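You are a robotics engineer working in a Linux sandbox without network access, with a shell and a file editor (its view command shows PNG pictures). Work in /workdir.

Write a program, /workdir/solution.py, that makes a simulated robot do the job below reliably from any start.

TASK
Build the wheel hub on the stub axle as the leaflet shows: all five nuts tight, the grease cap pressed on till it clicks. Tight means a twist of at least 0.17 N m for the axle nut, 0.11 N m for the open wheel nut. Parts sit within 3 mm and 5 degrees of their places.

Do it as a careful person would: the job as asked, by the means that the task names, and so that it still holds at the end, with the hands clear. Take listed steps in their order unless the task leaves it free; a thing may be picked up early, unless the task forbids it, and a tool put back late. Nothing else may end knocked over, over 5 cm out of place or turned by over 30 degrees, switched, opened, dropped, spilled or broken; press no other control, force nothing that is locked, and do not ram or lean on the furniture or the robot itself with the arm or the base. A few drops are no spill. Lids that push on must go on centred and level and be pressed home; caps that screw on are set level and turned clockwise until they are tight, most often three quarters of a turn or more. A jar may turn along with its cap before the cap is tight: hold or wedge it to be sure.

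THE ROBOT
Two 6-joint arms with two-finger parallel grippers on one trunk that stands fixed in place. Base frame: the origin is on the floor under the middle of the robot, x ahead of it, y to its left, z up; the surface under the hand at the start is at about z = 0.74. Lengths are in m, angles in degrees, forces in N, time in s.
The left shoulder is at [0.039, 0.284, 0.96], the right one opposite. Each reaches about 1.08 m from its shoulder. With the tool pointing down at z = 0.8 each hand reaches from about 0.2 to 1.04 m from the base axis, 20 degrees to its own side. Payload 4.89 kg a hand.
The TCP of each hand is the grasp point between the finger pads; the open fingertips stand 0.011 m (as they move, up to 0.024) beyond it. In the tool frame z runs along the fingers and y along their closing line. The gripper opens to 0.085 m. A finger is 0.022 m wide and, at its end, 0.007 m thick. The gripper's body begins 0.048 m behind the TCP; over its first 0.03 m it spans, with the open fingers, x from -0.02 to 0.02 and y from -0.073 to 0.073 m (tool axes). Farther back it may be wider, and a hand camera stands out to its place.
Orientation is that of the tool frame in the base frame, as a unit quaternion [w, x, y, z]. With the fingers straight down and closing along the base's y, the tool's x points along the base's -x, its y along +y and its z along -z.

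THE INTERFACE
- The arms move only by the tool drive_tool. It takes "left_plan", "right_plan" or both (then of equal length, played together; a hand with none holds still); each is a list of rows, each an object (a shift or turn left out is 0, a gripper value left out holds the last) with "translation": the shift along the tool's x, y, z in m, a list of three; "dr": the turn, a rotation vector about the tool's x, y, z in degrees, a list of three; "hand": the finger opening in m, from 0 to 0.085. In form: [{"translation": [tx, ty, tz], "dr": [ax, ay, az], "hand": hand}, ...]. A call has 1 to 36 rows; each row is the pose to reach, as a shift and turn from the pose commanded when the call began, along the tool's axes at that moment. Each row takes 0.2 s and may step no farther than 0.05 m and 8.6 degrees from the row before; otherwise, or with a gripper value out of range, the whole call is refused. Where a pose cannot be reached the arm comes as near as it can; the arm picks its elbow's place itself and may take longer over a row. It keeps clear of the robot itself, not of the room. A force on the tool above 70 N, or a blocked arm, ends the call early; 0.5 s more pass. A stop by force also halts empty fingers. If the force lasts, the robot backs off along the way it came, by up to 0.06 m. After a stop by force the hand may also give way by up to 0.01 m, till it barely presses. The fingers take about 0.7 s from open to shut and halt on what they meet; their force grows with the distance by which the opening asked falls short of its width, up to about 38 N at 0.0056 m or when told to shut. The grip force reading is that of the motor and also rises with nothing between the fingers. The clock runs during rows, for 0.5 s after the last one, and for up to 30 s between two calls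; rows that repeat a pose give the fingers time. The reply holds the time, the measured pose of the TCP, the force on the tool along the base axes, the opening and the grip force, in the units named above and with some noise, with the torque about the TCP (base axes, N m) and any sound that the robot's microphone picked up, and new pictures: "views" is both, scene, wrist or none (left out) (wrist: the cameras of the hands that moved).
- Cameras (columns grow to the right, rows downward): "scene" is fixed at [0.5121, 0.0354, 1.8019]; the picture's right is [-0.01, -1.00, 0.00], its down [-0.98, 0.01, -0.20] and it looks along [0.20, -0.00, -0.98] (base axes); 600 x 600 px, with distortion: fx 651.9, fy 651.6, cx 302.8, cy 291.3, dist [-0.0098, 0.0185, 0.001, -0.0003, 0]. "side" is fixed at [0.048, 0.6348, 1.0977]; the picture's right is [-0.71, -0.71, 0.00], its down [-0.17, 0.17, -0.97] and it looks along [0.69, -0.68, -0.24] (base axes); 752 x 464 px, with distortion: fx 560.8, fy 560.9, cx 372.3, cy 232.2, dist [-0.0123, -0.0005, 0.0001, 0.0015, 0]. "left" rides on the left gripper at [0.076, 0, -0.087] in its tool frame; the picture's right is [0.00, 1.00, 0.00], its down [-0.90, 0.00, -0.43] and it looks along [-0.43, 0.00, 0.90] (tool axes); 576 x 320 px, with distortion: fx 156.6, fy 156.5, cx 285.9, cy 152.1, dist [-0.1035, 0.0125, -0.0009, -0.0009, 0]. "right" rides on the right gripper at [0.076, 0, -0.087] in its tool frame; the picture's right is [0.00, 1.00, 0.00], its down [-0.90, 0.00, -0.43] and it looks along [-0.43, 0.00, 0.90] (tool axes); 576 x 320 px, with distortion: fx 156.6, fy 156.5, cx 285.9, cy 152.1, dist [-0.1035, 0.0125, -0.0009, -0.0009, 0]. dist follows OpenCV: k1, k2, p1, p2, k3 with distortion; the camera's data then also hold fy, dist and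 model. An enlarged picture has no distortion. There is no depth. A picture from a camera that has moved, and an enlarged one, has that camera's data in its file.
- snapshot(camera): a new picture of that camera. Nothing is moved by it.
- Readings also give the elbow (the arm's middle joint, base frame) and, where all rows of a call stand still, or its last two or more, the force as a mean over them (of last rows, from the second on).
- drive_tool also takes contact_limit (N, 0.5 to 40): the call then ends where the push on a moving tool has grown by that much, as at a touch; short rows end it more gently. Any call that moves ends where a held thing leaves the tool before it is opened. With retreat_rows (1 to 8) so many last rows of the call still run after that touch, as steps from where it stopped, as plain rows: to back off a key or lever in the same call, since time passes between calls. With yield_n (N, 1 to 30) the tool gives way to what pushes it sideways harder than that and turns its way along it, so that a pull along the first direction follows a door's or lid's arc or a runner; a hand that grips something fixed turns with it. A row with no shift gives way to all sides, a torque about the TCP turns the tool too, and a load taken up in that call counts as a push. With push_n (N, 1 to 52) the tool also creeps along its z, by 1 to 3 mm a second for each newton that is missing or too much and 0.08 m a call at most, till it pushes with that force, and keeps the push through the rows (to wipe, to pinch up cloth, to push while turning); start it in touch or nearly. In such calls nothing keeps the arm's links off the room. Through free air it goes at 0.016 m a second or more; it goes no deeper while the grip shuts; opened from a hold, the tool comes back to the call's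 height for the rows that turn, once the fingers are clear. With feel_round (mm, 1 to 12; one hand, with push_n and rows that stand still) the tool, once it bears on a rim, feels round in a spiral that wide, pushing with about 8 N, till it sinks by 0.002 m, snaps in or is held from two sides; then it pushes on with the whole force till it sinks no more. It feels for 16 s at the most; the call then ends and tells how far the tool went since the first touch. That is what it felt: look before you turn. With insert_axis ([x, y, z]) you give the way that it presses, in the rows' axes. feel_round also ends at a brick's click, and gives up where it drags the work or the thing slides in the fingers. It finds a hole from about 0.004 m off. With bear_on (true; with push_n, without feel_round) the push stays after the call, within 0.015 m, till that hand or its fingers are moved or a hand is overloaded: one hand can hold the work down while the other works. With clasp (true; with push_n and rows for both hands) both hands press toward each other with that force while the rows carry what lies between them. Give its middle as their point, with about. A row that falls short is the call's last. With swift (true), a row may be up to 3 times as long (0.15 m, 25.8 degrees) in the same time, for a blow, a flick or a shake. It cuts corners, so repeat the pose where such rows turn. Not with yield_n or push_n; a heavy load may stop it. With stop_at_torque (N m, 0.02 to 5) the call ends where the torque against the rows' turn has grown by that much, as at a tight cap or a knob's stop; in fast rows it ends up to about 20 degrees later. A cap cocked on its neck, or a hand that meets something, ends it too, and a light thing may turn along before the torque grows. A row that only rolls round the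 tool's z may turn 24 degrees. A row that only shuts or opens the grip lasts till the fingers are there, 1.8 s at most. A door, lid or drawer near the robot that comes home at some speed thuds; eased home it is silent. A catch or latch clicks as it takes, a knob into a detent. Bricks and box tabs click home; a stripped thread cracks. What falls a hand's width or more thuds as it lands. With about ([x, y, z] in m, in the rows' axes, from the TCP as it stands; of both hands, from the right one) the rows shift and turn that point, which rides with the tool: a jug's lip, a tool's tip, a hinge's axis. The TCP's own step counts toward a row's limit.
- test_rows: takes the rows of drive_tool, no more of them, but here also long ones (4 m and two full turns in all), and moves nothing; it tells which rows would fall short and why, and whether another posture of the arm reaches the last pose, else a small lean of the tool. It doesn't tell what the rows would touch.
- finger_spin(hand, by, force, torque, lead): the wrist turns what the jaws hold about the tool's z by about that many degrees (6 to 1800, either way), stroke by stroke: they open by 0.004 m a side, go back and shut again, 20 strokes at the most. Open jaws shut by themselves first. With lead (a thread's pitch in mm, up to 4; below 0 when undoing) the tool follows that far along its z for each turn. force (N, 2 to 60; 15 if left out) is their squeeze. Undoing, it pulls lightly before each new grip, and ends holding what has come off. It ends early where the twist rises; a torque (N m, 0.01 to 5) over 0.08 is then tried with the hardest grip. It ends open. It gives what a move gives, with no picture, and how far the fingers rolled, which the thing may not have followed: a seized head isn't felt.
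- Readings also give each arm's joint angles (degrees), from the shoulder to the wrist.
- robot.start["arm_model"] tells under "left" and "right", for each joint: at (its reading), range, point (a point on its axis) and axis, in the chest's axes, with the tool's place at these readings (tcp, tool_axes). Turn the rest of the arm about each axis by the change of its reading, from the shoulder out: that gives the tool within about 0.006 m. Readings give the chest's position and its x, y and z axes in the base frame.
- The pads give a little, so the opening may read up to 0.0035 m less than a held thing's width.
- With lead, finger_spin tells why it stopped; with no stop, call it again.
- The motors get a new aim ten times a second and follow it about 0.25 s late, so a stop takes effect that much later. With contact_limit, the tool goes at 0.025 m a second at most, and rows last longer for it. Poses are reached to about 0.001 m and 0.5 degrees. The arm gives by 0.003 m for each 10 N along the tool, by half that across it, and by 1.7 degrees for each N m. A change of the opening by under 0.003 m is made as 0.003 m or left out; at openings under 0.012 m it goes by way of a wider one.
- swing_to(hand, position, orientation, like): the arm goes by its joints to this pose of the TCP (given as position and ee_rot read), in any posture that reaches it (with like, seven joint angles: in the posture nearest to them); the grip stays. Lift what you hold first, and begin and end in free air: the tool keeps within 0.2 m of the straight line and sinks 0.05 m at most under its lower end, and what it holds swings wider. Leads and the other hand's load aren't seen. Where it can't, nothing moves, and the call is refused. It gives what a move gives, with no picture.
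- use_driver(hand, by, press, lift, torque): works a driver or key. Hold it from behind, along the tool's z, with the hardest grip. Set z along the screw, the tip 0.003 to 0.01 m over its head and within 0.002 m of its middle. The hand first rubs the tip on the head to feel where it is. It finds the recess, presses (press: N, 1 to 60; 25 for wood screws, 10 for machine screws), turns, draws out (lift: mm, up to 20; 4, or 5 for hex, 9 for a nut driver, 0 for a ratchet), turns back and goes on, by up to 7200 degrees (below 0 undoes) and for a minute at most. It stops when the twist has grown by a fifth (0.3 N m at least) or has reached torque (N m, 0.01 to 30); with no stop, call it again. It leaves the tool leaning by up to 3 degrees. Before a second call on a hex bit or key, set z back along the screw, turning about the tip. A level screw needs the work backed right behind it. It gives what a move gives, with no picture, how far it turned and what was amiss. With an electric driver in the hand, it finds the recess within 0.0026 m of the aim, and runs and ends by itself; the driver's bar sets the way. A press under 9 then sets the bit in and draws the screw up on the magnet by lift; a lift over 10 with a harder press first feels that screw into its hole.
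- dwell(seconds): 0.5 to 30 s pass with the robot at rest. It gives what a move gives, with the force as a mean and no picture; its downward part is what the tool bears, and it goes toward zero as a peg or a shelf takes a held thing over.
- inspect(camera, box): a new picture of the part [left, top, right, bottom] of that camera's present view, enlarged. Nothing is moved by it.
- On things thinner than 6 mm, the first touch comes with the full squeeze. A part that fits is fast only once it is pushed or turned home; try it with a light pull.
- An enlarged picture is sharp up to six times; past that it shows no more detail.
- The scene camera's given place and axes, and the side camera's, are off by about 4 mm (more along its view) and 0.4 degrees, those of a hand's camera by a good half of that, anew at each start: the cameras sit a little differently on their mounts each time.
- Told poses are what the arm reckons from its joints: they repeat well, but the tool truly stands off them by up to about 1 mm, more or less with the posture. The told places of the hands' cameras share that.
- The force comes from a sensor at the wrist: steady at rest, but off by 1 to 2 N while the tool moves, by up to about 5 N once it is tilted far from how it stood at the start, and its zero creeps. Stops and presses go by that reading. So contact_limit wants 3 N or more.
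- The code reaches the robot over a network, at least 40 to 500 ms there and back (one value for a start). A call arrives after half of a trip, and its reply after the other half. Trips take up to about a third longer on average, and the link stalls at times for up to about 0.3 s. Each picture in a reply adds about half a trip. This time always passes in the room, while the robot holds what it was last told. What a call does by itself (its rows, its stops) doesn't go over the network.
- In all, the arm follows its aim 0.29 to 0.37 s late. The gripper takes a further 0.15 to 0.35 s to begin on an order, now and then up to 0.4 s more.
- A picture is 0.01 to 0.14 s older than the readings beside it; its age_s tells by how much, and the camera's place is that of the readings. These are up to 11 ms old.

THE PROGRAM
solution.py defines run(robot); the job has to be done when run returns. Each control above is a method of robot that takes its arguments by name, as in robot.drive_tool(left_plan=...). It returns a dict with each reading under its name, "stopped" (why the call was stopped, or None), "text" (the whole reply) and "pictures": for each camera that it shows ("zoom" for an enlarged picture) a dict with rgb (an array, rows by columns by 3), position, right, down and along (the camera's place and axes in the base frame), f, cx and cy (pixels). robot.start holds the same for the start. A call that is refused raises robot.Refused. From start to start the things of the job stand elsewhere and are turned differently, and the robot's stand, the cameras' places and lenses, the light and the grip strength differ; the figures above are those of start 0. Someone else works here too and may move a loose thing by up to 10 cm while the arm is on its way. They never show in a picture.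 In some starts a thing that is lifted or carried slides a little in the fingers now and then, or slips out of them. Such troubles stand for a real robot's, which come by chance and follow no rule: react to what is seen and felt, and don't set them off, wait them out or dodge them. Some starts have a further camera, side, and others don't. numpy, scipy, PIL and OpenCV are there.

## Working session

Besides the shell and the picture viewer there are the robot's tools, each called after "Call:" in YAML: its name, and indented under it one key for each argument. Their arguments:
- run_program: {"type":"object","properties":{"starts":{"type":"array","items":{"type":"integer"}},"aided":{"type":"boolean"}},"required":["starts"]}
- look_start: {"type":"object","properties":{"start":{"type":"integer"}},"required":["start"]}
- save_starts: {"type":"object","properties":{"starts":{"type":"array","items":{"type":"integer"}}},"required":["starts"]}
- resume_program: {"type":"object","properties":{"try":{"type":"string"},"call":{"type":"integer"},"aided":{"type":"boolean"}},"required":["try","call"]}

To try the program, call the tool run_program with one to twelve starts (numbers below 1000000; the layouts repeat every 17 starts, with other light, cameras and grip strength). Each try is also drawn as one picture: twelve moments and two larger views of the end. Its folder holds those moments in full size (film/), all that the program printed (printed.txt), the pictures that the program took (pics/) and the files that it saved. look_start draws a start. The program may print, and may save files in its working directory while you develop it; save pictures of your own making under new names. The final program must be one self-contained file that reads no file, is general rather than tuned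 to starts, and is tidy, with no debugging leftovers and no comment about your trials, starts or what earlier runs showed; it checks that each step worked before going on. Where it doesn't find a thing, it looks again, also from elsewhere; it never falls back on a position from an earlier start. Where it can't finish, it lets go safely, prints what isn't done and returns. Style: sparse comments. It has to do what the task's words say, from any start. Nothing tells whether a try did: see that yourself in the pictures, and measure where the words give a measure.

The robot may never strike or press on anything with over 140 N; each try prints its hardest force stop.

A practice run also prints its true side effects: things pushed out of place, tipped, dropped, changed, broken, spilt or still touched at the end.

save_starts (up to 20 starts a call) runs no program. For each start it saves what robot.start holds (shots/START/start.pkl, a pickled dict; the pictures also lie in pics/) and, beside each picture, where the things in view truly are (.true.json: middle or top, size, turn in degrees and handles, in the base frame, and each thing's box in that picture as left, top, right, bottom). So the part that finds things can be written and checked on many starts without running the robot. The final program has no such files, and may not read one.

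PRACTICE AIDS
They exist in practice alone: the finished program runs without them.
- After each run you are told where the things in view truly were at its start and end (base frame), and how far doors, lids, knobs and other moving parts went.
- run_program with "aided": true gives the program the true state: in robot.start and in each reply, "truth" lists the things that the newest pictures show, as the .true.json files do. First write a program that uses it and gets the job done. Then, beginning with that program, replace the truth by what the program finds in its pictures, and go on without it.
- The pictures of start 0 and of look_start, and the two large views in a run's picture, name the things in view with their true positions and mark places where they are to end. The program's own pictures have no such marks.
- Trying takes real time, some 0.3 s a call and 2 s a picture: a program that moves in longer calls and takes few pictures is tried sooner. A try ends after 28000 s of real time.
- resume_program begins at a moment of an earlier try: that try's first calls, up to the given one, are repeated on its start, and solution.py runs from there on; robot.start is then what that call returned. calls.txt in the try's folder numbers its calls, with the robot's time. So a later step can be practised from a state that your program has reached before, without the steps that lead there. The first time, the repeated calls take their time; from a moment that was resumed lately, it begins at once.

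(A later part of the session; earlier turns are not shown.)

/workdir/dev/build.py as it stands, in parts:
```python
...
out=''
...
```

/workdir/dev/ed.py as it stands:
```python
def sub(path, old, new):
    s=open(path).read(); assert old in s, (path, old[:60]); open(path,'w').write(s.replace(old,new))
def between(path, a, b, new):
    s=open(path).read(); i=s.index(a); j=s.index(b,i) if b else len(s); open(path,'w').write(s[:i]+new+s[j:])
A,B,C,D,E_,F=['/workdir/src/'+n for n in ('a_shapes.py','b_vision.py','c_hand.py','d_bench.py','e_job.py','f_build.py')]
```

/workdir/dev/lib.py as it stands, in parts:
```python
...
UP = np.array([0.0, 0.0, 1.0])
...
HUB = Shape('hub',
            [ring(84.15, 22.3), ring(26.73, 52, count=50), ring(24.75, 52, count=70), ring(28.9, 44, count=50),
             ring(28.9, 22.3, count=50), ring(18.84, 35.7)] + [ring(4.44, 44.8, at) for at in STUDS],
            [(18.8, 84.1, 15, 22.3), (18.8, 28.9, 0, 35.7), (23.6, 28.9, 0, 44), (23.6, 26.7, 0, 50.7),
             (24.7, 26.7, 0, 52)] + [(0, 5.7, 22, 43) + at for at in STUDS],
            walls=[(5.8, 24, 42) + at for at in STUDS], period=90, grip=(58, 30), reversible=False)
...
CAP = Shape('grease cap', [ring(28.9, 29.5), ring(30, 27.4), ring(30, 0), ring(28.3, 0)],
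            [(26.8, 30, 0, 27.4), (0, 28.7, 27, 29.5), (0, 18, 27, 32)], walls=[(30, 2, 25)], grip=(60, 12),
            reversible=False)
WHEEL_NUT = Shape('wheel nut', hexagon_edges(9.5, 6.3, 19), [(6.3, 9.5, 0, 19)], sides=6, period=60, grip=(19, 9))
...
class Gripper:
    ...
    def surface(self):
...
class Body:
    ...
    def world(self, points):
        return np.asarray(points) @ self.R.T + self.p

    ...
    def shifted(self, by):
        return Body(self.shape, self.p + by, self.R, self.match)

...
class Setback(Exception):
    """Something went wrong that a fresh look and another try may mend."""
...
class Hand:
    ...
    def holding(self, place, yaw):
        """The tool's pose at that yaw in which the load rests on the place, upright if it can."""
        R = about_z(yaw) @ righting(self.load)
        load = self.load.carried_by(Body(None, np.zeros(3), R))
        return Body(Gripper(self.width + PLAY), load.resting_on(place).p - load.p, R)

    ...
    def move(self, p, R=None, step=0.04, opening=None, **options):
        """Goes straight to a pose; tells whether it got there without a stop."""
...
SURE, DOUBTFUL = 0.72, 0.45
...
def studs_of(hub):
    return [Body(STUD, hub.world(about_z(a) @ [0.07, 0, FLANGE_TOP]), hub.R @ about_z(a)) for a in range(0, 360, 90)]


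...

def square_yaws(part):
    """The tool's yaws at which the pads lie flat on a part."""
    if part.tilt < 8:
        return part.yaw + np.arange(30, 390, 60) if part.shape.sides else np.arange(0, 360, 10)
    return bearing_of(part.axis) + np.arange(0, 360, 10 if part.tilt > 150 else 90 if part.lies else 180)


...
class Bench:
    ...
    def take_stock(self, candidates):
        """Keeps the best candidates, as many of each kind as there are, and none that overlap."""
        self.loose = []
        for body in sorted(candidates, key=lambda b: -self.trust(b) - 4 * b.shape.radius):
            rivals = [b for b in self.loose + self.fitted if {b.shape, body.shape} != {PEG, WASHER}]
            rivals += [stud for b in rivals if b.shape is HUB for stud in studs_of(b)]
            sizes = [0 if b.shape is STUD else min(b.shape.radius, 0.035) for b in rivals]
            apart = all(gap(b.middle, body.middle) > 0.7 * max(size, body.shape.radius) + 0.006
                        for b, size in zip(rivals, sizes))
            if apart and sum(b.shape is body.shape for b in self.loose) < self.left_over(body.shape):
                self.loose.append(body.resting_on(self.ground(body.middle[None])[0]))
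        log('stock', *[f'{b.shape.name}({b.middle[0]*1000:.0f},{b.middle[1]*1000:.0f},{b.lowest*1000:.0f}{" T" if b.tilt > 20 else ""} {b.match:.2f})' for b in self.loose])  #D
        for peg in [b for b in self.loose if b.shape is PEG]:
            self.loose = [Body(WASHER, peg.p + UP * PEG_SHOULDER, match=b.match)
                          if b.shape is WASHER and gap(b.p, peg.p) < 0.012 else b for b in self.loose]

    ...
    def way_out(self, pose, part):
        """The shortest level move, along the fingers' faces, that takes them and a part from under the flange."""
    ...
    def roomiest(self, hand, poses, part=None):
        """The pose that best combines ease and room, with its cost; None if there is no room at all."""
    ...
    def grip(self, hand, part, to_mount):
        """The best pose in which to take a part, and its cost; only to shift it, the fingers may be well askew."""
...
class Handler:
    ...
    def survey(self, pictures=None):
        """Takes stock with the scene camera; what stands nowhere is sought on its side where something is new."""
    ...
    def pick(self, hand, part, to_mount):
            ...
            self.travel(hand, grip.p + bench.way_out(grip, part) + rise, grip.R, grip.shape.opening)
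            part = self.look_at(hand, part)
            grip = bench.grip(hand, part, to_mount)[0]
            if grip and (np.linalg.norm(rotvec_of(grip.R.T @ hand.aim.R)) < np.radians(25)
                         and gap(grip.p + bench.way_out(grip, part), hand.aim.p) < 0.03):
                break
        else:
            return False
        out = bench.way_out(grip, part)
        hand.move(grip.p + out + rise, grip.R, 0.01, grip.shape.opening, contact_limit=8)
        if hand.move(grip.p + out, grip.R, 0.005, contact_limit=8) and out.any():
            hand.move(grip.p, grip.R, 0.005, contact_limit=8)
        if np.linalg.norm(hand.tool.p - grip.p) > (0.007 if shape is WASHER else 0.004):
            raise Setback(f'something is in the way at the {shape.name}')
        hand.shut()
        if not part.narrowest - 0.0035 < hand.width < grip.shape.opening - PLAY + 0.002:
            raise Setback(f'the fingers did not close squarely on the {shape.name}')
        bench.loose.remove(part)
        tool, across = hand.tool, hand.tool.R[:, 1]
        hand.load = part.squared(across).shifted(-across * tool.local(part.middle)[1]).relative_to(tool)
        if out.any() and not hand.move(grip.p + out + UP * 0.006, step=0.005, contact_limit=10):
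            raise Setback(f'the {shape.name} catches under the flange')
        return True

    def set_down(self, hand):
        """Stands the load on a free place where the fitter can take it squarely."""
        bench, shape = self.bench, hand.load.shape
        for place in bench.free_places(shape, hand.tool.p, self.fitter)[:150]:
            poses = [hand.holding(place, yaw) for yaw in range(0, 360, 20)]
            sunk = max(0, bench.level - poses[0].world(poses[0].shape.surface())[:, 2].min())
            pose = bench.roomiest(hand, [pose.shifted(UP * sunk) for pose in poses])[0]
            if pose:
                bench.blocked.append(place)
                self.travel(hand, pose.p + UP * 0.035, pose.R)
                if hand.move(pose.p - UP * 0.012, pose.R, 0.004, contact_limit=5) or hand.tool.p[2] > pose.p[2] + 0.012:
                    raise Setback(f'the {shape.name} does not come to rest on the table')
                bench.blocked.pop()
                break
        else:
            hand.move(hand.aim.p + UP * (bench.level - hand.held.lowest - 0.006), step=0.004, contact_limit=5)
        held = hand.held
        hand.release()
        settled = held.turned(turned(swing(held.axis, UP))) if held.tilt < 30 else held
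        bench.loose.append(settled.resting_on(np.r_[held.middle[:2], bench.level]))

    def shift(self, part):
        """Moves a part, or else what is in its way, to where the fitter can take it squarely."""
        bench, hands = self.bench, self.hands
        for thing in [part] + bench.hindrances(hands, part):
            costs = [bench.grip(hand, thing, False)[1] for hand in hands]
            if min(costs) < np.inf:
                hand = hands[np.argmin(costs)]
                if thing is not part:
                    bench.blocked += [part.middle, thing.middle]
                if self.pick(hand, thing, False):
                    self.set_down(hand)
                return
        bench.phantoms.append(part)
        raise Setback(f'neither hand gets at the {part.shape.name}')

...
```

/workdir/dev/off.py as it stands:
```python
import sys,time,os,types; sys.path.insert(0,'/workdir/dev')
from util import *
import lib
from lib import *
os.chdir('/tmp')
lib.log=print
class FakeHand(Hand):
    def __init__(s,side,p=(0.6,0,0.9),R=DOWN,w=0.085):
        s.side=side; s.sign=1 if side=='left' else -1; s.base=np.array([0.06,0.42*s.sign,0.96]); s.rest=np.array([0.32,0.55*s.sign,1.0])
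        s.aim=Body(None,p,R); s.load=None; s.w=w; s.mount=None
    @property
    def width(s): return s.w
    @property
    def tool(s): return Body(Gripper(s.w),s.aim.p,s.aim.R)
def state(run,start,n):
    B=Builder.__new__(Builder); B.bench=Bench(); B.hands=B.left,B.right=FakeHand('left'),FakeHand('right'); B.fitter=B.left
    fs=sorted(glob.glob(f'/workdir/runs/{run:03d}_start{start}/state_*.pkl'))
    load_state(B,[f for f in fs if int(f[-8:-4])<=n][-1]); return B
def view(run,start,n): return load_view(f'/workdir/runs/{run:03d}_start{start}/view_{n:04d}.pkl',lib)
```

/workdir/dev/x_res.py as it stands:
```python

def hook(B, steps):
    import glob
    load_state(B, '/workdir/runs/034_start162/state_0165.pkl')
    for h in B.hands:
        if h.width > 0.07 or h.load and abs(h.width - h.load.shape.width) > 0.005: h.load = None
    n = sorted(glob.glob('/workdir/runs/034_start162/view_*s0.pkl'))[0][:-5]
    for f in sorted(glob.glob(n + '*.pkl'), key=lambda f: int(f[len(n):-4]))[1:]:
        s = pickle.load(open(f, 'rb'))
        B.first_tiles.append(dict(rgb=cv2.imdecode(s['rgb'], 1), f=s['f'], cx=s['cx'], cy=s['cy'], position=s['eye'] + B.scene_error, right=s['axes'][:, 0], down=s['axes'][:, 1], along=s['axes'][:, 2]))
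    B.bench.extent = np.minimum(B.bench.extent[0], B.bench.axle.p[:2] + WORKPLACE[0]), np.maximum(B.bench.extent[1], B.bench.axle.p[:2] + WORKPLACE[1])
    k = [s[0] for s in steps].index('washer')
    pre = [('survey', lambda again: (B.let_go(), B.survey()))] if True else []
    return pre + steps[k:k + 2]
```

```bash
cd /workdir && grep -n "SETBACK\|#####\|grip <\|look <\|=====" runs/038_start179/log.txt | tail -60 | cut -c1-220; echo; grep -n "SETBACK\|#####\|stock" runs/038_start173/log.txt | tail -12 | cut -c1-250; echo; grep -n "SETBACK\|#####\|stock" runs/038_start180/log.txt | tail -12 | cut -c1-250
```

```text
1127:    look <wheel nut [799.  -49.7 748.8] yaw -59.0 lean [31.1 84.2] m 0.83> -> <wheel nut [799.3 -49.5 749.7] yaw -56.2 lean [31.1 84.2] m 0.88> [0.27, 0.88]
1136:    grip <tool [789.6 -46.  766.4] yaw 160.2 lean [ 0. -0.] m 0.00> room 16.4
1139:    look <wheel nut [798.6 -49.2 748.7] yaw 162.1 lean [-30.5 -84.5] m 0.88> -> <wheel nut [798.7 -49.2 749.6] yaw -59.7 lean [30.5 84.5] m 0.84> [0.24, 0.83, 0.84, 0.84, 0.23, 0.24]
1148:    SETBACK no wheel nut is at hand
1155:    ##### TRUTH wheel nut [[774, 144, 813], [676, 153, 813], [790, -46, 750], [666, 55, 813]] axle [721.  99. 739.]
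1163:    grip <tool [790.  -48.2 766.4] yaw 160.8 lean [ 0. -0.] m 0.00> room 16.4
1167:    look <wheel nut [799.  -51.3 748.7] yaw 101.3 lean [-29.6 -85. ] m 0.97> -> <wheel nut [798.9 -49.3 749.6] yaw -57.5 lean [30.4 84.6] m 0.87> [0.32, 0.87, 0.87, 0.86, 0.25, 0.23]
1176:    grip <tool [789.4 -46.  766.4] yaw 160.0 lean [ 0. -0.] m 0.00> room 16.4
1179:    look <wheel nut [798.3 -49.3 748.7] yaw -57.4 lean [30.8 84.5] m 0.87> -> <wheel nut [798.3 -49.1 749.6] yaw -58.8 lean [30.6 84.5] m 0.87> [0.25, 0.87, 0.87, 0.87, 0.25, 0.28]
1188:    grip <tool [790.2 -46.1 766.4] yaw 160.0 lean [ 0. -0.] m 0.00> room 16.4
1191:    look <wheel nut [799.1 -49.4 748.8] yaw -59.0 lean [30.8 84.4] m 0.87> -> <wheel nut [798.9 -49.5 749.6] yaw -72.1 lean [30.7 84.5] m 0.87> [0.24, 0.87, 0.87, 0.87, 0.24, 0.25]
1200:    grip <tool [789.3 -45.6 766.4] yaw 160.0 lean [ 0. -0.] m 0.00> room 16.4
1203:    look <wheel nut [798.2 -48.9 748.8] yaw -72.1 lean [30.8 84.4] m 0.87> -> <wheel nut [798.2 -49.1 749.9] yaw -61.9 lean [30.8 84.4] m 0.87> [0.25, 0.85, 0.87, 0.85, 0.23, 0.24]
1212:    grip <tool [790.  -45.9 766.4] yaw 160.1 lean [ 0. -0.] m 0.00> room 16.4
1215:    look <wheel nut [798.9 -49.1 748.8] yaw -61.8 lean [30.6 84.5] m 0.87> -> <wheel nut [798.9 -49.3 749.8] yaw -77.1 lean [30.8 84.5] m 0.90> [0.29, 0.9]
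1224:    grip <tool [790.3 -46.3 766.4] yaw 160.0 lean [ 0. -0.] m 0.00> room 16.3
1227:    look <wheel nut [799.2 -49.5 748.8] yaw 28.1 lean [30.7 84.3] m 0.90> -> <wheel nut [799.2 -49.6 749.8] yaw -40.2 lean [30.5 84.5] m 0.87> [0.28, 0.86, 0.87, 0.87, 0.25, 0.23]
1236:    SETBACK no wheel nut is at hand
1243:    ##### TRUTH wheel nut [[774, 144, 813], [676, 153, 813], [790, -46, 750], [666, 55, 813]] axle [721.  99. 739.]
1251:    grip <tool [790.  -48.  766.4] yaw 160.5 lean [ 0. -0.] m 0.00> room 16.4
1255:    look <wheel nut [799.  -51.2 748.7] yaw 105.8 lean [-30.  -84.8] m 0.98> -> <wheel nut [798.9 -49.2 749.7] yaw -79.6 lean [31.  84.4] m 0.92> [0.33, 0.92]
1264:    grip <tool [790.7 -46.3 766.4] yaw 159.8 lean [ 0. -0.] m 0.00> room 16.3
1267:    look <wheel nut [799.6 -49.5 748.8] yaw -94.7 lean [31.  84.4] m 0.92> -> <wheel nut [798.2 -49.1 749.5] yaw -44.1 lean [30.9 84.3] m 0.83> [0.24, 0.82, 0.82, 0.83, 0.21, 0.23]
1276:    grip <tool [789.8 -46.2 766.4] yaw 160.3 lean [ 0. -0.] m 0.00> room 16.4
1279:    look <wheel nut [798.7 -49.4 748.8] yaw -43.7 lean [30.3 84.5] m 0.83> -> <wheel nut [798.4 -49.4 749.7] yaw -51.8 lean [30.2 84.6] m 0.83> [0.25, 0.83, 0.82, 0.82, 0.26, 0.24]
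1288:    grip <tool [789.8 -45.8 766.4] yaw 159.8 lean [ 0. -0.] m 0.00> room 16.4
1291:    look <wheel nut [798.7 -49.  748.7] yaw 177.3 lean [-30.9 -84.2] m 0.83> -> <wheel nut [798.9 -49.  749.7] yaw -85.9 lean [31.  84.4] m 0.87> [0.27, 0.87, 0.86, 0.87, 0.24, 0.25]
1300:    grip <tool [790.1 -46.3 766.4] yaw 159.9 lean [ 0. -0.] m 0.00> room 16.4
1303:    look <wheel nut [799.  -49.6 748.7] yaw -85.8 lean [31.  84.5] m 0.87> -> <wheel nut [799.2 -49.7 749.6] yaw -68.0 lean [31.  84.3] m 0.85> [0.24, 0.85, 0.85, 0.85, 0.24, 0.24]
1312:    grip <tool [790.  -45.8 766.4] yaw 160.3 lean [ 0. -0.] m 0.00> room 16.4
1315:    look <wheel nut [799.  -49.  748.8] yaw -67.5 lean [30.3 84.6] m 0.85> -> <wheel nut [798.7 -49.1 749.5] yaw -73.6 lean [30.3 84.6] m 0.86> [0.27, 0.86, 0.86, 0.86, 0.25, 0.24]
1324:    SETBACK no wheel nut is at hand
1331:    ##### TRUTH wheel nut [[774, 144, 813], [676, 153, 813], [789, -46, 750], [666, 55, 813]] axle [721.  99. 739.]
1339:    grip <tool [789.5 -47.9 766.4] yaw 160.4 lean [ 0. -0.] m 0.00> room 16.4
1343:    look <wheel nut [798.4 -51.1 748.7] yaw 107.9 lean [-30.3 -84.8] m 0.98> -> <wheel nut [798.3 -49.2 749.6] yaw -62.5 lean [31.1 84.4] m 0.85> [0.25, 0.85, 0.85, 0.85, 0.24, 0.24]
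1352:    grip <tool [790.  -46.3 766.4] yaw 160.2 lean [ 0. -0.] m 0.00> room 16.4
1355:    look <wheel nut [798.9 -49.6 748.7] yaw -62.4 lean [30.5 84.6] m 0.85> -> <wheel nut [798.9 -49.6 749.7] yaw -71.6 lean [30.4 84.6] m 0.87> [0.28, 0.87, 0.87, 0.87, 0.22, 0.24]
1364:    grip <tool [790.5 -45.8 766.4] yaw 159.7 lean [ 0. -0.] m 0.00> room 16.4
1367:    look <wheel nut [799.4 -49.1 748.7] yaw -72.6 lean [31.2 84.3] m 0.87> -> <wheel nut [799.2 -49.1 749.6] yaw -96.9 lean [31.2 84.4] m 0.87> [0.25, 0.87, 0.87, 0.86, 0.28, 0.23]
1376:    grip <tool [789.8 -45.7 766.4] yaw 160.2 lean [ 0. -0.] m 0.00> room 16.3
1379:    look <wheel nut [798.7 -48.9 748.8] yaw 36.6 lean [30.4 84.5] m 0.87> -> <wheel nut [798.3 -48.9 749.9] yaw 39.0 lean [30.5 84.6] m 0.89> [0.27, 0.89]
1388:    grip <tool [789.4 -45.8 766.4] yaw 159.7 lean [ 0. -0.] m 0.00> room 16.4
1391:    look <wheel nut [798.4 -49.1 748.7] yaw 38.1 lean [31.2 84.4] m 0.89> -> <wheel nut [798.6 -49.4 749.6] yaw -36.2 lean [31.1 84.3] m 0.89> [0.26, 0.89]
1400:    grip <tool [789.4 -46.2 766.4] yaw 160.2 lean [ 0. -0.] m 0.00> room 16.4
1403:    look <wheel nut [798.3 -49.4 748.7] yaw -35.8 lean [30.5 84.5] m 0.89> -> <wheel nut [797.9 -49.6 749.6] yaw -60.2 lean [30.5 84.5] m 0.84> [0.25, 0.84, 0.84, 0.84, 0.26, 0.26]
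1412:    SETBACK no wheel nut is at hand
1419:    ##### TRUTH wheel nut [[774, 144, 813], [676, 153, 813], [789, -46, 750], [666, 55, 813]] axle [721.  99. 739.]
1427:    grip <tool [789.9 -48.4 766.4] yaw 160.3 lean [ 0. -0.] m 0.00> room 16.4
1431:    look <wheel nut [798.8 -51.6 748.7] yaw 110.7 lean [-30.4 -84.7] m 0.98> -> <wheel nut [798.9 -49.7 749.6] yaw -62.1 lean [31.3 84.3] m 0.87> [0.31, 0.87, 0.87, 0.87, 0.26, 0.24]
1440:    grip <tool [790.1 -46.6 766.4] yaw 160.0 lean [ 0. -0.] m 0.00> room 16.4
1443:    look <wheel nut [799.1 -49.8 748.7] yaw -62.0 lean [30.8 84.5] m 0.87> -> <wheel nut [798.7 -50.  749.7] yaw -78.3 lean [30.7 84.5] m 0.85> [0.28, 0.85, 0.85, 0.85, 0.25, 0.23]
1452:    grip <tool [790.1 -45.7 766.4] yaw 160.0 lean [ 0. -0.] m 0.00> room 16.4
1455:    look <wheel nut [799.  -49.  748.7] yaw -78.3 lean [30.8 84.5] m 0.85> -> <wheel nut [798.8 -48.9 749.9] yaw -83.5 lean [30.7 84.6] m 0.83> [0.24, 0.82, 0.83, 0.83, 0.3, 0.23]
1464:    grip <tool [790.2 -46.2 766.4] yaw 160.0 lean [ 0. -0.] m 0.00> room 16.3
1467:    look <wheel nut [799.1 -49.4 748.7] yaw -115.8 lean [-30.8 -84.5] m 0.83> -> <wheel nut [799.  -49.2 749.6] yaw -37.3 lean [30.5 84.3] m 0.87> [0.24, 0.85, 0.84, 0.87, 0.24, 0.24]
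1476:    grip <tool [790.2 -46.2 766.4] yaw 160.0 lean [ 0. -0.] m 0.00> room 16.4
1479:    look <wheel nut [799.2 -49.4 748.7] yaw -136.8 lean [-30.8 -84.5] m 0.87> -> <wheel nut [799.1 -49.7 749.5] yaw -71.3 lean [30.9 84.4] m 0.88> [0.28, 0.88]
1488:    grip <tool [789.7 -46.2 766.4] yaw 160.0 lean [ 0. -0.] m 0.00> room 16.4
1491:    look <wheel nut [798.6 -49.4 748.7] yaw -71.3 lean [30.8 84.5] m 0.88> -> <wheel nut [798.7 -49.6 749.6] yaw -64.6 lean [30.6 84.5] m 0.82> [0.24, 0.82, 0.82, 0.82, 0.27, 0.25]
1500:    SETBACK no wheel nut is at hand

826:    stock peg(715,-182,740 0.93) wheel nut(751,-127,740 0.97) wheel nut(552,-163,740 0.96) wheel nut(849,-50,740 0.95) wheel nut(583,222,740 0.92) grease cap(740,147,802 T 0.47)
827:    stock peg(715,-182,740 0.93) wheel nut(751,-127,740 0.97) wheel nut(552,-163,740 0.96) wheel nut(849,-50,740 0.95) wheel nut(583,222,740 0.92) grease cap(740,147,802 T 0.47)
828:    stock peg(715,-182,740 0.93) wheel nut(751,-127,740 0.97) wheel nut(552,-163,740 0.96) wheel nut(849,-50,740 0.95) wheel nut(583,222,740 0.92) grease cap(740,147,802 T 0.47)
829:    stock peg(715,-182,740 0.93) wheel nut(751,-127,740 0.97) wheel nut(552,-163,740 0.96) wheel nut(849,-50,740 0.95) wheel nut(583,222,740 0.92) grease cap(484,-208,740 T 0.48)
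830:    stock peg(715,-182,740 0.93) wheel nut(751,-127,740 0.97) wheel nut(552,-163,740 0.96) wheel nut(849,-50,740 0.95) wheel nut(583,222,740 0.92) grease cap(484,-208,740 T 0.48)
832:    stock peg(715,-182,740 0.93) wheel nut(751,-127,740 0.97) wheel nut(552,-163,740 0.96) wheel nut(849,-50,740 0.95) wheel nut(583,222,740 0.92) grease cap(484,-208,740 T 0.48)
833:    stock peg(715,-182,740 0.93) wheel nut(751,-127,740 0.97) wheel nut(552,-163,740 0.96) wheel nut(849,-50,740 0.95) wheel nut(583,222,740 0.92) grease cap(484,-208,740 T 0.48)
834:    stock peg(715,-182,740 0.93) wheel nut(751,-127,740 0.97) wheel nut(552,-163,740 0.96) wheel nut(849,-50,740 0.95) wheel nut(583,222,740 0.92) grease cap(484,-208,740 T 0.48)
835:    stock peg(715,-182,740 0.93) wheel nut(751,-127,740 0.97) wheel nut(552,-163,740 0.96) wheel nut(849,-50,740 0.95) wheel nut(583,222,740 0.92) grease cap(484,-208,740 T 0.48)
836:    stock peg(715,-182,740 0.93) wheel nut(751,-127,740 0.97) wheel nut(552,-163,740 0.96) wheel nut(849,-50,740 0.95) wheel nut(583,222,740 0.92) grease cap(484,-208,740 T 0.48)
837:    stock peg(715,-182,740 0.93) wheel nut(751,-127,740 0.97) wheel nut(552,-163,740 0.96) wheel nut(849,-50,740 0.95) wheel nut(583,222,740 0.92) grease cap(484,-208,740 T 0.48)
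843:    SETBACK the grease cap is not where it was seen

775:    stock peg(572,-133,739 0.96) wheel nut(629,118,739 0.96) wheel nut(565,240,739 0.94) wheel nut(672,77,739 0.94) wheel nut(670,-87,739 0.94) grease cap(500,-21,739 T 0.47)
776:    stock peg(572,-133,739 0.96) wheel nut(629,118,739 0.96) wheel nut(565,240,739 0.94) wheel nut(672,77,739 0.94) wheel nut(670,-87,739 0.94) grease cap(500,-21,739 T 0.47)
777:    stock peg(572,-133,739 0.96) wheel nut(629,118,739 0.96) wheel nut(565,240,739 0.94) wheel nut(672,77,739 0.94) wheel nut(670,-87,739 0.94) grease cap(500,-21,739 T 0.47)
778:    stock peg(572,-133,739 0.96) wheel nut(629,118,739 0.96) wheel nut(565,240,739 0.94) wheel nut(672,77,739 0.94) wheel nut(670,-87,739 0.94) grease cap(500,-21,739 T 0.47)
779:    stock peg(572,-133,739 0.96) wheel nut(629,118,739 0.96) wheel nut(565,240,739 0.94) wheel nut(672,77,739 0.94) wheel nut(670,-87,739 0.94) grease cap(500,-21,739 T 0.47)
781:    stock peg(572,-133,739 0.96) wheel nut(629,118,739 0.96) wheel nut(565,240,739 0.94) wheel nut(672,77,739 0.94) wheel nut(670,-87,739 0.94) grease cap(500,-21,739 T 0.47)
782:    stock peg(572,-133,739 0.96) wheel nut(629,118,739 0.96) wheel nut(565,240,739 0.94) wheel nut(672,77,739 0.94) wheel nut(670,-87,739 0.94) grease cap(500,-21,739 T 0.47)
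783:    stock peg(572,-133,739 0.96) wheel nut(629,118,739 0.96) wheel nut(565,240,739 0.94) wheel nut(672,77,739 0.94) wheel nut(670,-87,739 0.94) grease cap(500,-21,739 T 0.47)
784:    stock peg(572,-133,739 0.96) wheel nut(629,118,739 0.96) wheel nut(565,240,739 0.94) wheel nut(672,77,739 0.94) wheel nut(670,-87,739 0.94) grease cap(500,-21,739 T 0.47)
785:    stock peg(572,-133,739 0.96) wheel nut(629,118,739 0.96) wheel nut(565,240,739 0.94) wheel nut(672,77,739 0.94) wheel nut(670,-87,739 0.94) grease cap(500,-21,739 T 0.47)
786:    stock peg(572,-133,739 0.96) wheel nut(629,118,739 0.96) wheel nut(565,240,739 0.94) wheel nut(672,77,739 0.94) wheel nut(670,-87,739 0.94) grease cap(500,-21,739 T 0.47)
792:    SETBACK the grease cap is not where it was seen
```

```bash
cd /workdir && cat dev/mkres.py dev/slipsum.py dev/build.py; ls runs/038_start173 | grep -v dbg_ | tail -40
```

```text
import sys
run,start,st,step=sys.argv[1:5]
d=f'/workdir/runs/{int(run):03d}_start{start}'
open('/workdir/dev/x_res.py','w').write(f'''
def hook(B, steps):
    import glob
    load_state(B, '{d}/state_{int(st):04d}.pkl')
    for h in B.hands:
        if h.width > 0.07 or h.load and abs(h.width - h.load.shape.width) > 0.005: h.load = None
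    n = sorted(glob.glob('{d}/view_*s0.pkl'))[0][:-5]
    for f in sorted(glob.glob(n + '*.pkl'), key=lambda f: int(f[len(n):-4]))[1:]:
        s = pickle.load(open(f, 'rb'))
        B.first_tiles.append(dict(rgb=cv2.imdecode(s['rgb'], 1), f=s['f'], cx=s['cx'], cy=s['cy'], position=s['eye'] + B.scene_error, right=s['axes'][:, 0], down=s['axes'][:, 1], along=s['axes'][:, 2]))
    B.bench.extent = np.minimum(B.bench.extent[0], B.bench.axle.p[:2] + WORKPLACE[0]), np.maximum(B.bench.extent[1], B.bench.axle.p[:2] + WORKPLACE[1])
    k = [s[0] for s in steps].index('{step}')
    pre = [('survey', lambda again: (B.let_go(), B.survey()))] if {len(sys.argv) > 5 and 'survey' in sys.argv[5:]} else []
    return pre + steps[k:k + {next((a for a in sys.argv[5:] if a.isdigit()), 99)}]
''')
import sys,re,glob
for run in sys.argv[1:]:
    n=0
    for d in sorted(glob.glob(f'/workdir/runs/{int(run):03d}_start*'),key=lambda s:int(s.split('start')[1])):
        L=open(d+'/log.txt').read(); n+=L.count('##### DROP')
        for sec in L.split('=====')[1:]:
            sb=[s for s in re.findall(r'SETBACK (.*)',sec) if not s.startswith('test')]
            if sb:
                tr=re.findall(r'##### TRUTH (.*)',sec); first=re.search(r'\[(\d+)\]',sec)
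                short={}
                for s in sb: short[s]=short.get(s,0)+1
                print(d.split('start')[1],sec.split('\n')[0].strip(),'@',first and first.group(1),short,tr[0][:150] if tr else '')
    print('drops',n)
import sys,glob,re
final='final' in sys.argv[1:]
extra=[a for a in sys.argv[1:] if a.endswith('.py')]
out=''
for f in sorted(glob.glob('/workdir/src/[a-z]_*.py')):
    out+=open(f).read()
if final:
    out='\n'.join(l for l in out.split('\n') if not l.rstrip().endswith('#D'))
    out=re.sub(r'\n{4,}','\n\n\n',out); out=re.sub(r'\n\n\n(?= )','\n\n',out).rstrip()+'\n'
else:
    out+=open('/workdir/src/dbg.py').read()
    open('/workdir/dev/lib.py','w').write(out)
    for e in extra: out+='\n\n'+open(e).read()
if 'lib' not in sys.argv[1:]: open('/workdir/solution.py','w').write(out)
compile(out,'solution.py','exec')
view_0888.pkl
view_0890.pkl
view_0891.pkl
view_0892.pkl
view_0893.pkl
view_0895.pkl
view_0896.pkl
view_0897.pkl
view_0898.pkl
view_0899.pkl
view_0900.pkl
view_0902.pkl
view_0903.pkl
view_0904.pkl
view_0905.pkl
view_0907.pkl
view_0908.pkl
view_0909.pkl
view_0910.pkl
view_0911.pkl
view_0912.pkl
view_0914.pkl
view_0915.pkl
view_0916.pkl
view_0917.pkl
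view_0918.pkl
view_0919.pkl
view_0921.pkl
view_0922.pkl
view_0923.pkl
view_0924.pkl
view_0925.pkl
view_0926.pkl
view_0928.pkl
view_0929.pkl
view_0930.pkl
view_0931.pkl
view_0932.pkl
view_0933.pkl
view_0937.pkl
```

```bash
cd /workdir && cp -r src src_old11 && cat > /tmp/e1.py <<'EOF'
import sys; sys.path.insert(0,'/workdir/dev')
from ed import *
sub(D,'''            rivals += [stud for b in rivals if b.shape is HUB for stud in studs_of(b)]
''','''            if body.shape is WHEEL_NUT or body.match < SURE:
                rivals += [stud for b in rivals if b.shape is HUB for stud in studs_of(b)]
''')
sub(D,'''def square_yaws(part):''','''def raised_to(pose, level):
    """The gripper's pose, lifted if it reaches below the level."""
    return pose.shifted(UP * max(0, level - pose.world(pose.shape.surface())[:, 2].min()))


def square_yaws(part):''')
sub(E_,'''            poses = [hand.holding(place, yaw) for yaw in range(0, 360, 20)]
            sunk = max(0, bench.level - poses[0].world(poses[0].shape.surface())[:, 2].min())
            pose = bench.roomiest(hand, [pose.shifted(UP * sunk) for pose in poses])[0]
''','''            poses = [raised_to(hand.holding(place, yaw), bench.level) for yaw in range(0, 360, 20)]
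            pose = bench.roomiest(hand, poses)[0]
''')
sub(E_,'''        out = bench.way_out(grip, part)
        hand.move(grip.p + out + rise, grip.R, 0.01, grip.shape.opening, contact_limit=8)
        if hand.move(grip.p + out, grip.R, 0.005, contact_limit=8) and out.any():
            hand.move(grip.p, grip.R, 0.005, contact_limit=8)
''','''        out, low = bench.way_out(grip, part), raised_to(grip, part.lowest + 0.002).p
        way_in = [low + out, low] if out.any() else []
        hand.move(grip.p + out + rise, grip.R, 0.01, grip.shape.opening, contact_limit=8)
        for p in way_in + [grip.p]:
            if not hand.move(p, grip.R, 0.005, contact_limit=8):
                break
''')
sub(E_,'''        if out.any() and not hand.move(grip.p + out + UP * 0.006, step=0.005, contact_limit=10):
            raise Setback(f'the {shape.name} catches under the flange')
''','''        for p in reversed(way_in):
            if not hand.move(p + UP * 0.004, step=0.005, contact_limit=10):
                raise Setback(f'the {shape.name} catches under the flange')
''')
sub(E_,'''                if thing is not part:
''','''                if thing is not part or part.tilt > 8:
''')
EOF
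python3 /tmp/e1.py && python3 dev/build.py lib && ls runs/038_start173/view_*s0.pkl runs/038_start180/view_*s0.pkl | tr '\n' ' '; echo; ls runs/038_start173/state_* runs/038_start180/state_* runs/038_start177/state_* runs/038_start179/state_*| sed 's/.*start//' | tr '\n' ' '; for s in 173 180 177 179; do echo; grep -n "#####\|=====" runs/038_start$s/log.txt | tail -14 | head -6 | cut -c1-200; done
```

```text
runs/038_start173/view_0021s0.pkl runs/038_start173/view_0044s0.pkl runs/038_start173/view_0067s0.pkl runs/038_start173/view_0113s0.pkl runs/038_start173/view_0177s0.pkl runs/038_start173/view_0201s0.pkl runs/038_start173/view_0247s0.pkl runs/038_start173/view_0297s0.pkl runs/038_start173/view_0359s0.pkl runs/038_start173/view_0435s0.pkl runs/038_start173/view_0458s0.pkl runs/038_start173/view_0479s0.pkl runs/038_start173/view_0555s0.pkl runs/038_start173/view_0631s0.pkl runs/038_start173/view_0652s0.pkl runs/038_start173/view_0728s0.pkl runs/038_start173/view_0804s0.pkl runs/038_start173/view_0877s0.pkl runs/038_start180/view_0025s0.pkl runs/038_start180/view_0052s0.pkl runs/038_start180/view_0102s0.pkl runs/038_start180/view_0147s0.pkl runs/038_start180/view_0204s0.pkl runs/038_start180/view_0231s0.pkl runs/038_start180/view_0296s0.pkl runs/038_start180/view_0356s0.pkl runs/038_start180/view_0405s0.pkl runs/038_start180/view_0514s0.pkl runs/038_start180/view_0541s0.pkl runs/038_start180/view_0566s0.pkl runs/038_start180/view_0653s0.pkl runs/038_start180/view_0678s0.pkl runs/038_start180/view_0760s0.pkl runs/038_start180/view_0842s0.pkl runs/038_start180/view_0869s0.pkl runs/038_start180/view_0894s0.pkl 
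173/state_0000.pkl 173/state_0021.pkl 173/state_0029.pkl 173/state_0051.pkl 173/state_0089.pkl 173/state_0098.pkl 173/state_0163.pkl 173/state_0177.pkl 173/state_0186.pkl 173/state_0223.pkl 173/state_0232.pkl 173/state_0274.pkl 173/state_0282.pkl 173/state_0335.pkl 173/state_0344.pkl 173/state_0410.pkl 173/state_0420.pkl 173/state_0442.pkl 173/state_0464.pkl 173/state_0539.pkl 173/state_0615.pkl 173/state_0637.pkl 173/state_0712.pkl 173/state_0788.pkl 173/state_0862.pkl 173/state_0937.pkl 177/state_0000.pkl 177/state_0021.pkl 177/state_0029.pkl 177/state_0066.pkl 177/state_0090.pkl 177/state_0127.pkl 177/state_0144.pkl 177/state_0173.pkl 177/state_0182.pkl 177/state_0219.pkl 177/state_0228.pkl 177/state_0283.pkl 177/state_0292.pkl 177/state_0317.pkl 177/state_0341.pkl 177/state_0364.pkl 177/state_0392.pkl 177/state_0420.pkl 177/state_0448.pkl 177/state_0476.pkl 177/state_0504.pkl 177/state_0532.pkl 179/state_0000.pkl 179/state_0025.pkl 179/state_0034.pkl 179/state_0075.pkl 179/state_0084.pkl 179/state_0125.pkl 179/state_0205.pkl 179/state_0213.pkl 179/state_0254.pkl 179/state_0262.pkl 179/state_0308.pkl 179/state_0321.pkl 179/state_0361.pkl 179/state_0369.pkl 179/state_0435.pkl 179/state_0460.pkl 179/state_0539.pkl 179/state_0548.pkl 179/state_0607.pkl 179/state_0617.pkl 179/state_0676.pkl 179/state_0701.pkl 179/state_0775.pkl 179/state_0800.pkl 179/state_0894.pkl 179/state_0988.pkl 179/state_1082.pkl 179/state_1176.pkl 179/state_1270.pkl 179/state_1364.pkl 179/state_1458.pkl 179/state_1552.pkl 179/state_1646.pkl 180/state_0000.pkl 180/state_0025.pkl 180/state_0033.pkl 180/state_0074.pkl 180/state_0083.pkl 180/state_0127.pkl 180/state_0186.pkl 180/state_0204.pkl 180/state_0212.pkl 180/state_0253.pkl 180/state_0277.pkl 180/state_0329.pkl 180/state_0337.pkl 180/state_0377.pkl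 180/state_0386.pkl 180/state_0470.pkl 180/state_0495.pkl 180/state_0521.pkl 180/state_0547.pkl 180/state_0633.pkl 180/state_0659.pkl 180/state_0740.pkl 180/state_0822.pkl 180/state_0849.pkl 180/state_0875.pkl 180/state_0956.pkl 
304:    ===== axle nut
315:    ##### DROP axle nut [688. 130. 893.]
321:    ##### TRUTH axle nut [[645, 43, 747]] axle [722. 200. 740.]
376:    ===== grease cap
388:    ##### DROP grease cap [722. 200. 896.]
395:    ##### TRUTH grease cap [[756, 149, 819]] axle [722. 200. 740.]

313:    ===== axle nut
324:    ##### DROP axle nut [705. 182. 892.]
330:    ##### TRUTH axle nut [[786, 49, 747]] axle [721. 251. 739.]
400:    ===== grease cap
428:    ##### DROP grease cap [722. 250. 896.]
435:    ##### TRUTH grease cap [[756, 200, 819]] axle [721. 251. 739.]

176:    ===== outer bearing
187:    ##### DROP bearing [721. 100. 893.]
193:    ##### TRUTH bearing [[720, 100, 787], [733, -3, 747]] axle [720.  99. 739.]
240:    ===== washer
251:    ##### DROP washer [717. 100. 889.]
258:    ##### TRUTH washer [[717, 20, 742]] axle [720.  99. 739.]

584:    ===== wheel nut 3
612:    ##### DROP wheel nut [675. 153. 896.]
619:    ##### TRUTH wheel nut [[774, 145, 813], [641, 151, 750], [832, -211, 749], [667, 54, 813]] axle [721.  99. 739.]
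679:    ===== wheel nut 4
707:    ##### DROP wheel nut [767.  46. 897.]
714:    ##### TRUTH wheel nut [[774, 144, 813], [676, 153, 813], [809, -41, 750], [666, 55, 813]] axle [721.  99. 739.]
```

```bash
cd /workdir && cat > /tmp/t5.py <<'EOF'
import sys,glob; sys.path.insert(0,'/workdir/dev')
from off import *
def pics(B,d,n):
    out=[]
    for k in range(len(glob.glob(f'/workdir/runs/{d}/view_{n:04d}s*.pkl'))):
        s=pickle.load(open(f'/workdir/runs/{d}/view_{n:04d}s{k}.pkl','rb'))
        out.append(dict(rgb=cv2.imdecode(s['rgb'],1),f=s['f'],cx=s['cx'],cy=s['cy'],position=s['eye']+B.scene_error,right=s['axes'][:,0],down=s['axes'][:,1],along=s['axes'][:,2]))
    return out
lib.keep=lambda *a:None
for start,st,first,n in ((173,420,21,435),(180,495,25,514)):
    B=state(38,start,st); b=B.bench; d=f'038_start{start}'
    B.first_tiles=pics(B,d,first)[1:]
    B.survey(pics(B,d,n))
    w=[x for x in b.loose if x.shape is CAP][0]; print(w)
    for h in B.hands:
        for m in (True,False):
            g,c=b.grip(h,w,m); print(h.side,m,g,c,g and (g.room,g.shape.opening))
EOF
python3 /tmp/t5.py 2>&1 | cut -c1-220; sed -n 380,396p runs/038_start173/log.txt | cut -c1-160;  sed -n 246,262p runs/038_start177/log.txt | cut -c1-160; sed -n 704,716p runs/038_start179/log.txt | cut -c1-160
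```

```text
hub <hub [721.6 199.8 779.9] yaw 43.0 lean [0. 0.] m 0.00> -> <hub [719.9 199.9 782.4] yaw 41.3 lean [ 0.1 -0.2] m 0.80>
stock peg(715,-182,740 0.93) grease cap(756,148,802 0.93) wheel nut(751,-127,740 0.97) wheel nut(552,-163,740 0.96) wheel nut(849,-50,740 0.95) wheel nut(583,222,740 0.92)
<grease cap [756.5 147.7 802.3] yaw 1.8 lean [ 0.  -0.1] m 0.93>
left True <tool [756.5 147.7 833.1] yaw 150.0 lean [ 0. -0.] m 0.00> 1.1527519700868316 (np.float64(0.015511778039419374), np.float64(0.07303212192568924))
left False <tool [756.5 147.7 833.1] yaw 150.0 lean [ 0. -0.] m 0.00> 1.1527519700868316 (np.float64(0.015511778039419374), np.float64(0.07303212192568924))
right True None inf None
right False <tool [755.2 148.2 825.6] yaw 160.0 lean [-3.1 -8.5] m 0.00> 24.767501418450372 (np.float64(0.006466539524828993), np.float64(0.07302659193469539))
hub <hub [720.6 250.7 779.4] yaw 45.0 lean [0. 0.] m 0.00> -> <hub [719.9 251.2 779.8] yaw 43.0 lean [-0.1 -0.1] m 0.80>
stock peg(572,-133,739 0.95) grease cap(756,201,802 0.93) wheel nut(629,118,739 0.95) wheel nut(565,240,739 0.94) wheel nut(670,-87,739 0.94) wheel nut(672,77,739 0.93)
<grease cap [755.8 201.  801.7] yaw -1.0 lean [-0.1 -0. ] m 0.93>
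left True <tool [755.8 201.  832.6] yaw 150.0 lean [ 0. -0.] m 0.00> 1.276742758066753 (np.float64(0.015508840938758352), np.float64(0.07302411165115917))
left False <tool [755.8 201.  832.6] yaw 150.0 lean [ 0. -0.] m 0.00> 1.276742758066753 (np.float64(0.015508840938758352), np.float64(0.07302411165115917))
right True None inf None
right False <tool [755.8 198.3 826.1] yaw -90.0 lean [18. -0.] m 0.00> 35.668238701235275 (np.float64(0.006327317462594163), np.float64(0.0729946091598742))
[413] 1012.9 L drive_ n14  {'contact_limit': 8} [779.7  54.  825.5] yaw -20.4 [ 0.1 -0.2] F [-0.4 -0.6  0.5] T [ 0.06 -0.07  0.02] w 73.3 g 0.0 
    look <grease cap [780.5  53.2 740. ] yaw 2.5 lean [ 0.  -0.1] m 0.91> -> <grease cap [781.5  54.4 741.2] yaw 0.5 lean [-0.  -0.2] m 0.88> [0.88, 0.65, 0.33,
[415] 1015.2 L drive_ n2 h73 {'contact_limit': 8} [781.1  54.9 826.7] yaw -20.4 [ 0.1 -0.2] F [-0.4 -0.9  0.2] T [ 0.11 -0.06  0.01] w 73.3 g 0.0 
[416] 1018.5 L drive_ n12  {'contact_limit': 8} [781.3  54.7 772. ] yaw -20.4 [ 0.1 -0.2] F [-0.6 -0.5  0.6] T [ 0.07 -0.1   0.02] w 73.3 g 0.1 
[417] 1020.8 L drive_ n1 h0  [781.4  54.7 772.3] yaw -20.4 [-0.  -0.2] F [-0.5 -0.5  0.7] T [ 0.05 -0.08  0.02] w 59.5 g 29.5 
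[418] 1021.9 L drive_ n1   [781.4  54.7 772.3] yaw -20.4 [-0.  -0.2] F [-0.5 -0.6  0.7] T [ 0.06 -0.06  0.02] w 59.5 g 30.0 
[419] 1024.9 L drive_ n10   [781.5  54.9 896.4] yaw -20.4 [0.2 0.2] F [ 0.1 -0.3 -0.5] T [0.03 0.01 0.01] w 59.5 g 29.5 
[420] 1026.9 L drive_ n5 h68  [721.7 200.2 896.1] yaw -8.1 [-0.1 -0.2] F [-0.2 -0.8 -0.4] T [ 0.11 -0.05  0.01] w 68.4 g 0.2 
    ##### DROP grease cap [722. 200. 896.]
    SETBACK test drop grease cap
[421] 1028.4 L drive_ n1 h81  [721.5 199.9 895.8] yaw -8.1 [-0.1 -0.2] F [-0.1 -0.9 -0.5] T [ 0.14 -0.05  0.01] w 81.1 g 0.0 
[422] 1032.4 L drive_ n15 h85  [ 318.5  547.7 1002. ] yaw 0.3 [-0.1  0.3] F [-0.1 -1.  -0.3] T [ 0.13 -0.04  0.  ] w 85.3 g 0.1 
    hub <hub [721.6 199.8 779.9] yaw 43.0 lean [0. 0.] m 0.00> -> <hub [719.9 199.9 782.4] yaw 41.3 lean [ 0.1 -0.2] m 0.80>
    stock peg(715,-182,740 0.93) wheel nut(751,-127,740 0.97) wheel nut(552,-163,740 0.96) wheel nut(849,-50,740 0.95) wheel nut(583,222,740 0.92)
    stock peg(715,-182,740 0.93) wheel nut(751,-127,740 0.97) wheel nut(552,-163,740 0.96) wheel nut(849,-50,740 0.95) wheel nut(583,222,740 0.92) grease cap(70
    ##### TRUTH grease cap [[756, 149, 819]] axle [722. 200. 740.]
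[436] 1057.0 L drive_ n15 h85  [721.6 199.9 904.9] yaw -7.7 [0.4 0.1] F [-0.1 -0.3  0. ] T [ 0.03 -0.02  0.01] w 85.3 g 0.1 
[288] 625.5 L drive_ n10  {'contact_limit': 8} [ 611.5 -274.7  775.2] yaw -10.1 [-1.5 -8.7] F [-1.6 -0.1 -0.1] T [ 0.02 -0.22 -0.03] w 46.7 g 0.0 
[289] 627.7 L drive_ n1 h0  [ 611.5 -274.7  775.4] yaw -10.1 [-1.6 -8.6] F [-1.4  0.1  0.1] T [-0.01 -0.21 -0.03] w 33.9 g 43.9 
[290] 628.9 L drive_ n1   [ 611.5 -274.7  775.4] yaw -10.1 [-1.6 -8.6] F [-1.4  0.1  0.3] T [ 0.   -0.17 -0.02] w 33.9 g 44.3 
[291] 631.6 L drive_ n9   [ 611.7 -274.9  889.2] yaw -10.1 [-1.5 -8.7] F [-0.9  0.3 -0.1] T [-0.02 -0.12 -0.05] w 33.9 g 43.6 
[292] 634.6 L drive_ n10 h42  [717.2  99.8 889.4] yaw -15.7 [-2.4 -8.8] F [-1.2  0.2 -0.4] T [-0.02 -0.18 -0.05] w 42.2 g 0.1 heard: thud
    ##### DROP washer [717. 100. 889.]
    SETBACK test drop washer
[293] 636.2 L drive_ n1 h55  [717.3  99.8 889.4] yaw -15.7 [-2.3 -8.8] F [-1.1 -0.1 -0.3] T [-0.03 -0.15 -0.04] w 55.7 g 0.1 
[294] 640.6 L drive_ n17 h85  [ 321.6  550.9 1000.5] yaw -0.2 [-0.1  0.1] F [-0.8  0.2  0.2] T [-0.03 -0.13 -0.01] w 85.1 g 0.1 
    hub <hub [720.2  99.2 778.8] yaw 43.6 lean [0. 0.] m 0.00> -> <hub [719.2  99.1 780. ] yaw 43.6 lean [-0.  -0.2] m 0.86>
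    stock peg(612,-276,739 0.92) wheel nut(620,-172,739 0.96) wheel nut(586,-18,739 0.96) wheel nut(547,-65,739 0.95) axle nut(854,50,739 0.92) wheel nut(697,24
    stock peg(612,-276,739 0.92) wheel nut(620,-172,739 0.96) wheel nut(586,-18,739 0.96) wheel nut(547,-65,739 0.95) axle nut(854,50,739 0.92) wheel nut(697,24
    ##### TRUTH washer [[717, 20, 742]] axle [720.  99. 739.]
[308] 665.2 L drive_ n17 h85  [720.1  99.3 903.6] yaw -16.2 [0.  0.1] F [-0.7  0.3  0. ] T [-0.05 -0.1  -0.01] w 85.1 g 0.0 
    spindle <washer [718.8  97.  826.6] yaw 49.3 lean [-0.1 -0.3] m 0.40> off [-1.49 -2.21 -2.27]
[310] 668.6 L drive_ n9 h85  [720.1  99.4 903.5] yaw 43.9 [0.1 0. ] F [-1.1  0.3  0.8] T [-0.05 -0.15 -0.02] w 85.1 g 0.0 
    spindle <washer [722.1  97.7 826.8] yaw 41.1 lean [ 0.3 -0.3] m 0.46> off [ 1.85 -1.45 -2.04]
[798] 1932.9 L drive_ n1   [775.  -61.8 773.6] yaw -40.2 [0.1 0.1] F [0.2 0.4 0.4] T [-0.08  0.01  0.01] w 18.9 g 31.6 
[799] 1935.6 L drive_ n10   [775.  -61.4 897.6] yaw -40.2 [0.1 0.1] F [ 0.3  0.4 -0.6] T [-0.07  0.05 -0.01] w 18.9 g 31.7 
[800] 1937.2 L drive_ n4 h27  [766.7  46.3 896.9] yaw -49.3 [-0.2  0.1] F [ 0.1 -0.1  0.2] T [0. 0. 0.] w 27.3 g 0.1 heard: thud
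    ##### DROP wheel nut [767.  46. 897.]
    SETBACK test drop wheel nut
[801] 1938.5 L drive_ n1 h40  [766.7  46.3 896.8] yaw -49.3 [-0.2  0.1] F [0.1 0.1 0.2] T [-0.03  0.06  0.  ] w 39.9 g 0.1 
[802] 1943.0 L drive_ n19 h85  [ 319.7  549.4 1000.7] yaw 0.0 [-0.2 -0. ] F [ 0.1 -0.1  0. ] T [0.01 0.04 0.  ] w 85.1 g 0.1 
    hub <hub [720.7  99.4 779.2] yaw 40.7 lean [0. 0.] m 0.00> -> <hub [719.8  97.4 780.7] yaw 39.5 lean [ 0.1 -0.2] m 0.90>
    stock peg(748,-147,739 0.96) wheel nut(479,390,739 0.47)
    stock peg(748,-147,739 0.96) wheel nut(810,-43,739 T 0.92)
    ##### TRUTH wheel nut [[774, 144, 813], [676, 153, 813], [809, -41, 750], [666, 55, 813]] axle [721.  99. 739.]
[820] 1958.9 L drive_ n19 h32  [765.4  46.  887.8] yaw -18.5 [ 0.2 -0. ] F [-0.1  0.  -0.2] T [-0.01  0.    0.01] w 31.8 g 0.1 
[821] 1960.2 L drive_ n3  {'contact_limit': 8} [765.2  45.7 880.2] yaw -19.0 [ 0.2 -0. ] F [0.4 0.3 0.5] T [-0.05  0.07  0.01] w 31.8 g 0.0 
```

```bash
cd /workdir && head -3 runs/038_start173/calls.txt; grep -n " 1026\.\| 1028\." runs/038_start173/calls.txt | cut -c1-140; echo; grep -n " 634\.\| 636\." runs/038_start177/calls.txt | cut -c1-140; echo;  grep -n " 1937\.\| 1938\." runs/038_start179/calls.txt | cut -c1-140; python3 dev/mkres.py 38 177 292 "washer" survey 1 && python3 dev/build.py dev/x_res.py
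```

```text
1 0.2 s inspect
2 0.7 s inspect
3 4.1 s drive_tool
427:427 1026.9 s drive_tool
428:428 1028.4 s drive_tool

296:296 634.6 s drive_tool
297:297 636.2 s drive_tool

810:810 1937.2 s drive_tool
811:811 1938.5 s drive_tool
```

Call:
resume_program:
  try: "038_start177"
  call: 296

```text
start 177: the program ran to its end; ended at 798 s after 78 calls; force stops 0; side effects: none; picture: runs/039_start177/film.png
truly, at the start (base frame, m): sealed bearing middle [0.815, 0.211, 0.747], turned 76.0 degrees; sealed bearing middle [0.748, -0.088, 0.747], turned 128.0 degrees; spacer tube middle [0.712, -0.222, 0.751], turned 111.0 degrees; wheel hub middle [0.65, 0.344, 0.766], turned 88.0 degrees; thrust washer middle [0.613, -0.275, 0.759], turned -101.0 degrees; axle nut middle [0.854, 0.052, 0.747], turned -109.0 degrees; grease cap middle [0.926, -0.259, 0.756], turned 87.0 degrees; open wheel nut middle [0.747, 0.196, 0.749], turned 72.0 degrees; open wheel nut middle [0.548, -0.065, 0.749], turned 148.0 degrees; open wheel nut middle [0.587, -0.018, 0.749], turned 59.0 degrees; open wheel nut middle [0.621, -0.171, 0.749], turned 29.0 degrees; washer peg middle [0.613, -0.275, 0.751], turned -101.0 degrees
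truly, at the end (base frame, m): sealed bearing middle [0.72, 0.1, 0.787], turned 57.0 degrees; sealed bearing middle [0.72, 0.1, 0.823], turned 25.0 degrees; spacer tube middle [0.72, 0.1, 0.805], turned -14.0 degrees; wheel hub middle [0.72, 0.1, 0.806], turned 89.0 degrees; thrust washer middle [0.72, 0.099, 0.832], turned -174.0 degrees; axle nut middle [0.854, 0.052, 0.747], turned -109.0 degrees; grease cap middle [0.926, -0.259, 0.756], turned 87.0 degrees; open wheel nut middle [0.697, 0.244, 0.749], turned 75.0 degrees; open wheel nut middle [0.548, -0.065, 0.749], turned 148.0 degrees; open wheel nut middle [0.587, -0.018, 0.749], turned 59.0 degrees; open wheel nut middle [0.621, -0.171, 0.749], turned 29.0 degrees
Looking again: the washer is not where it was seen.
```

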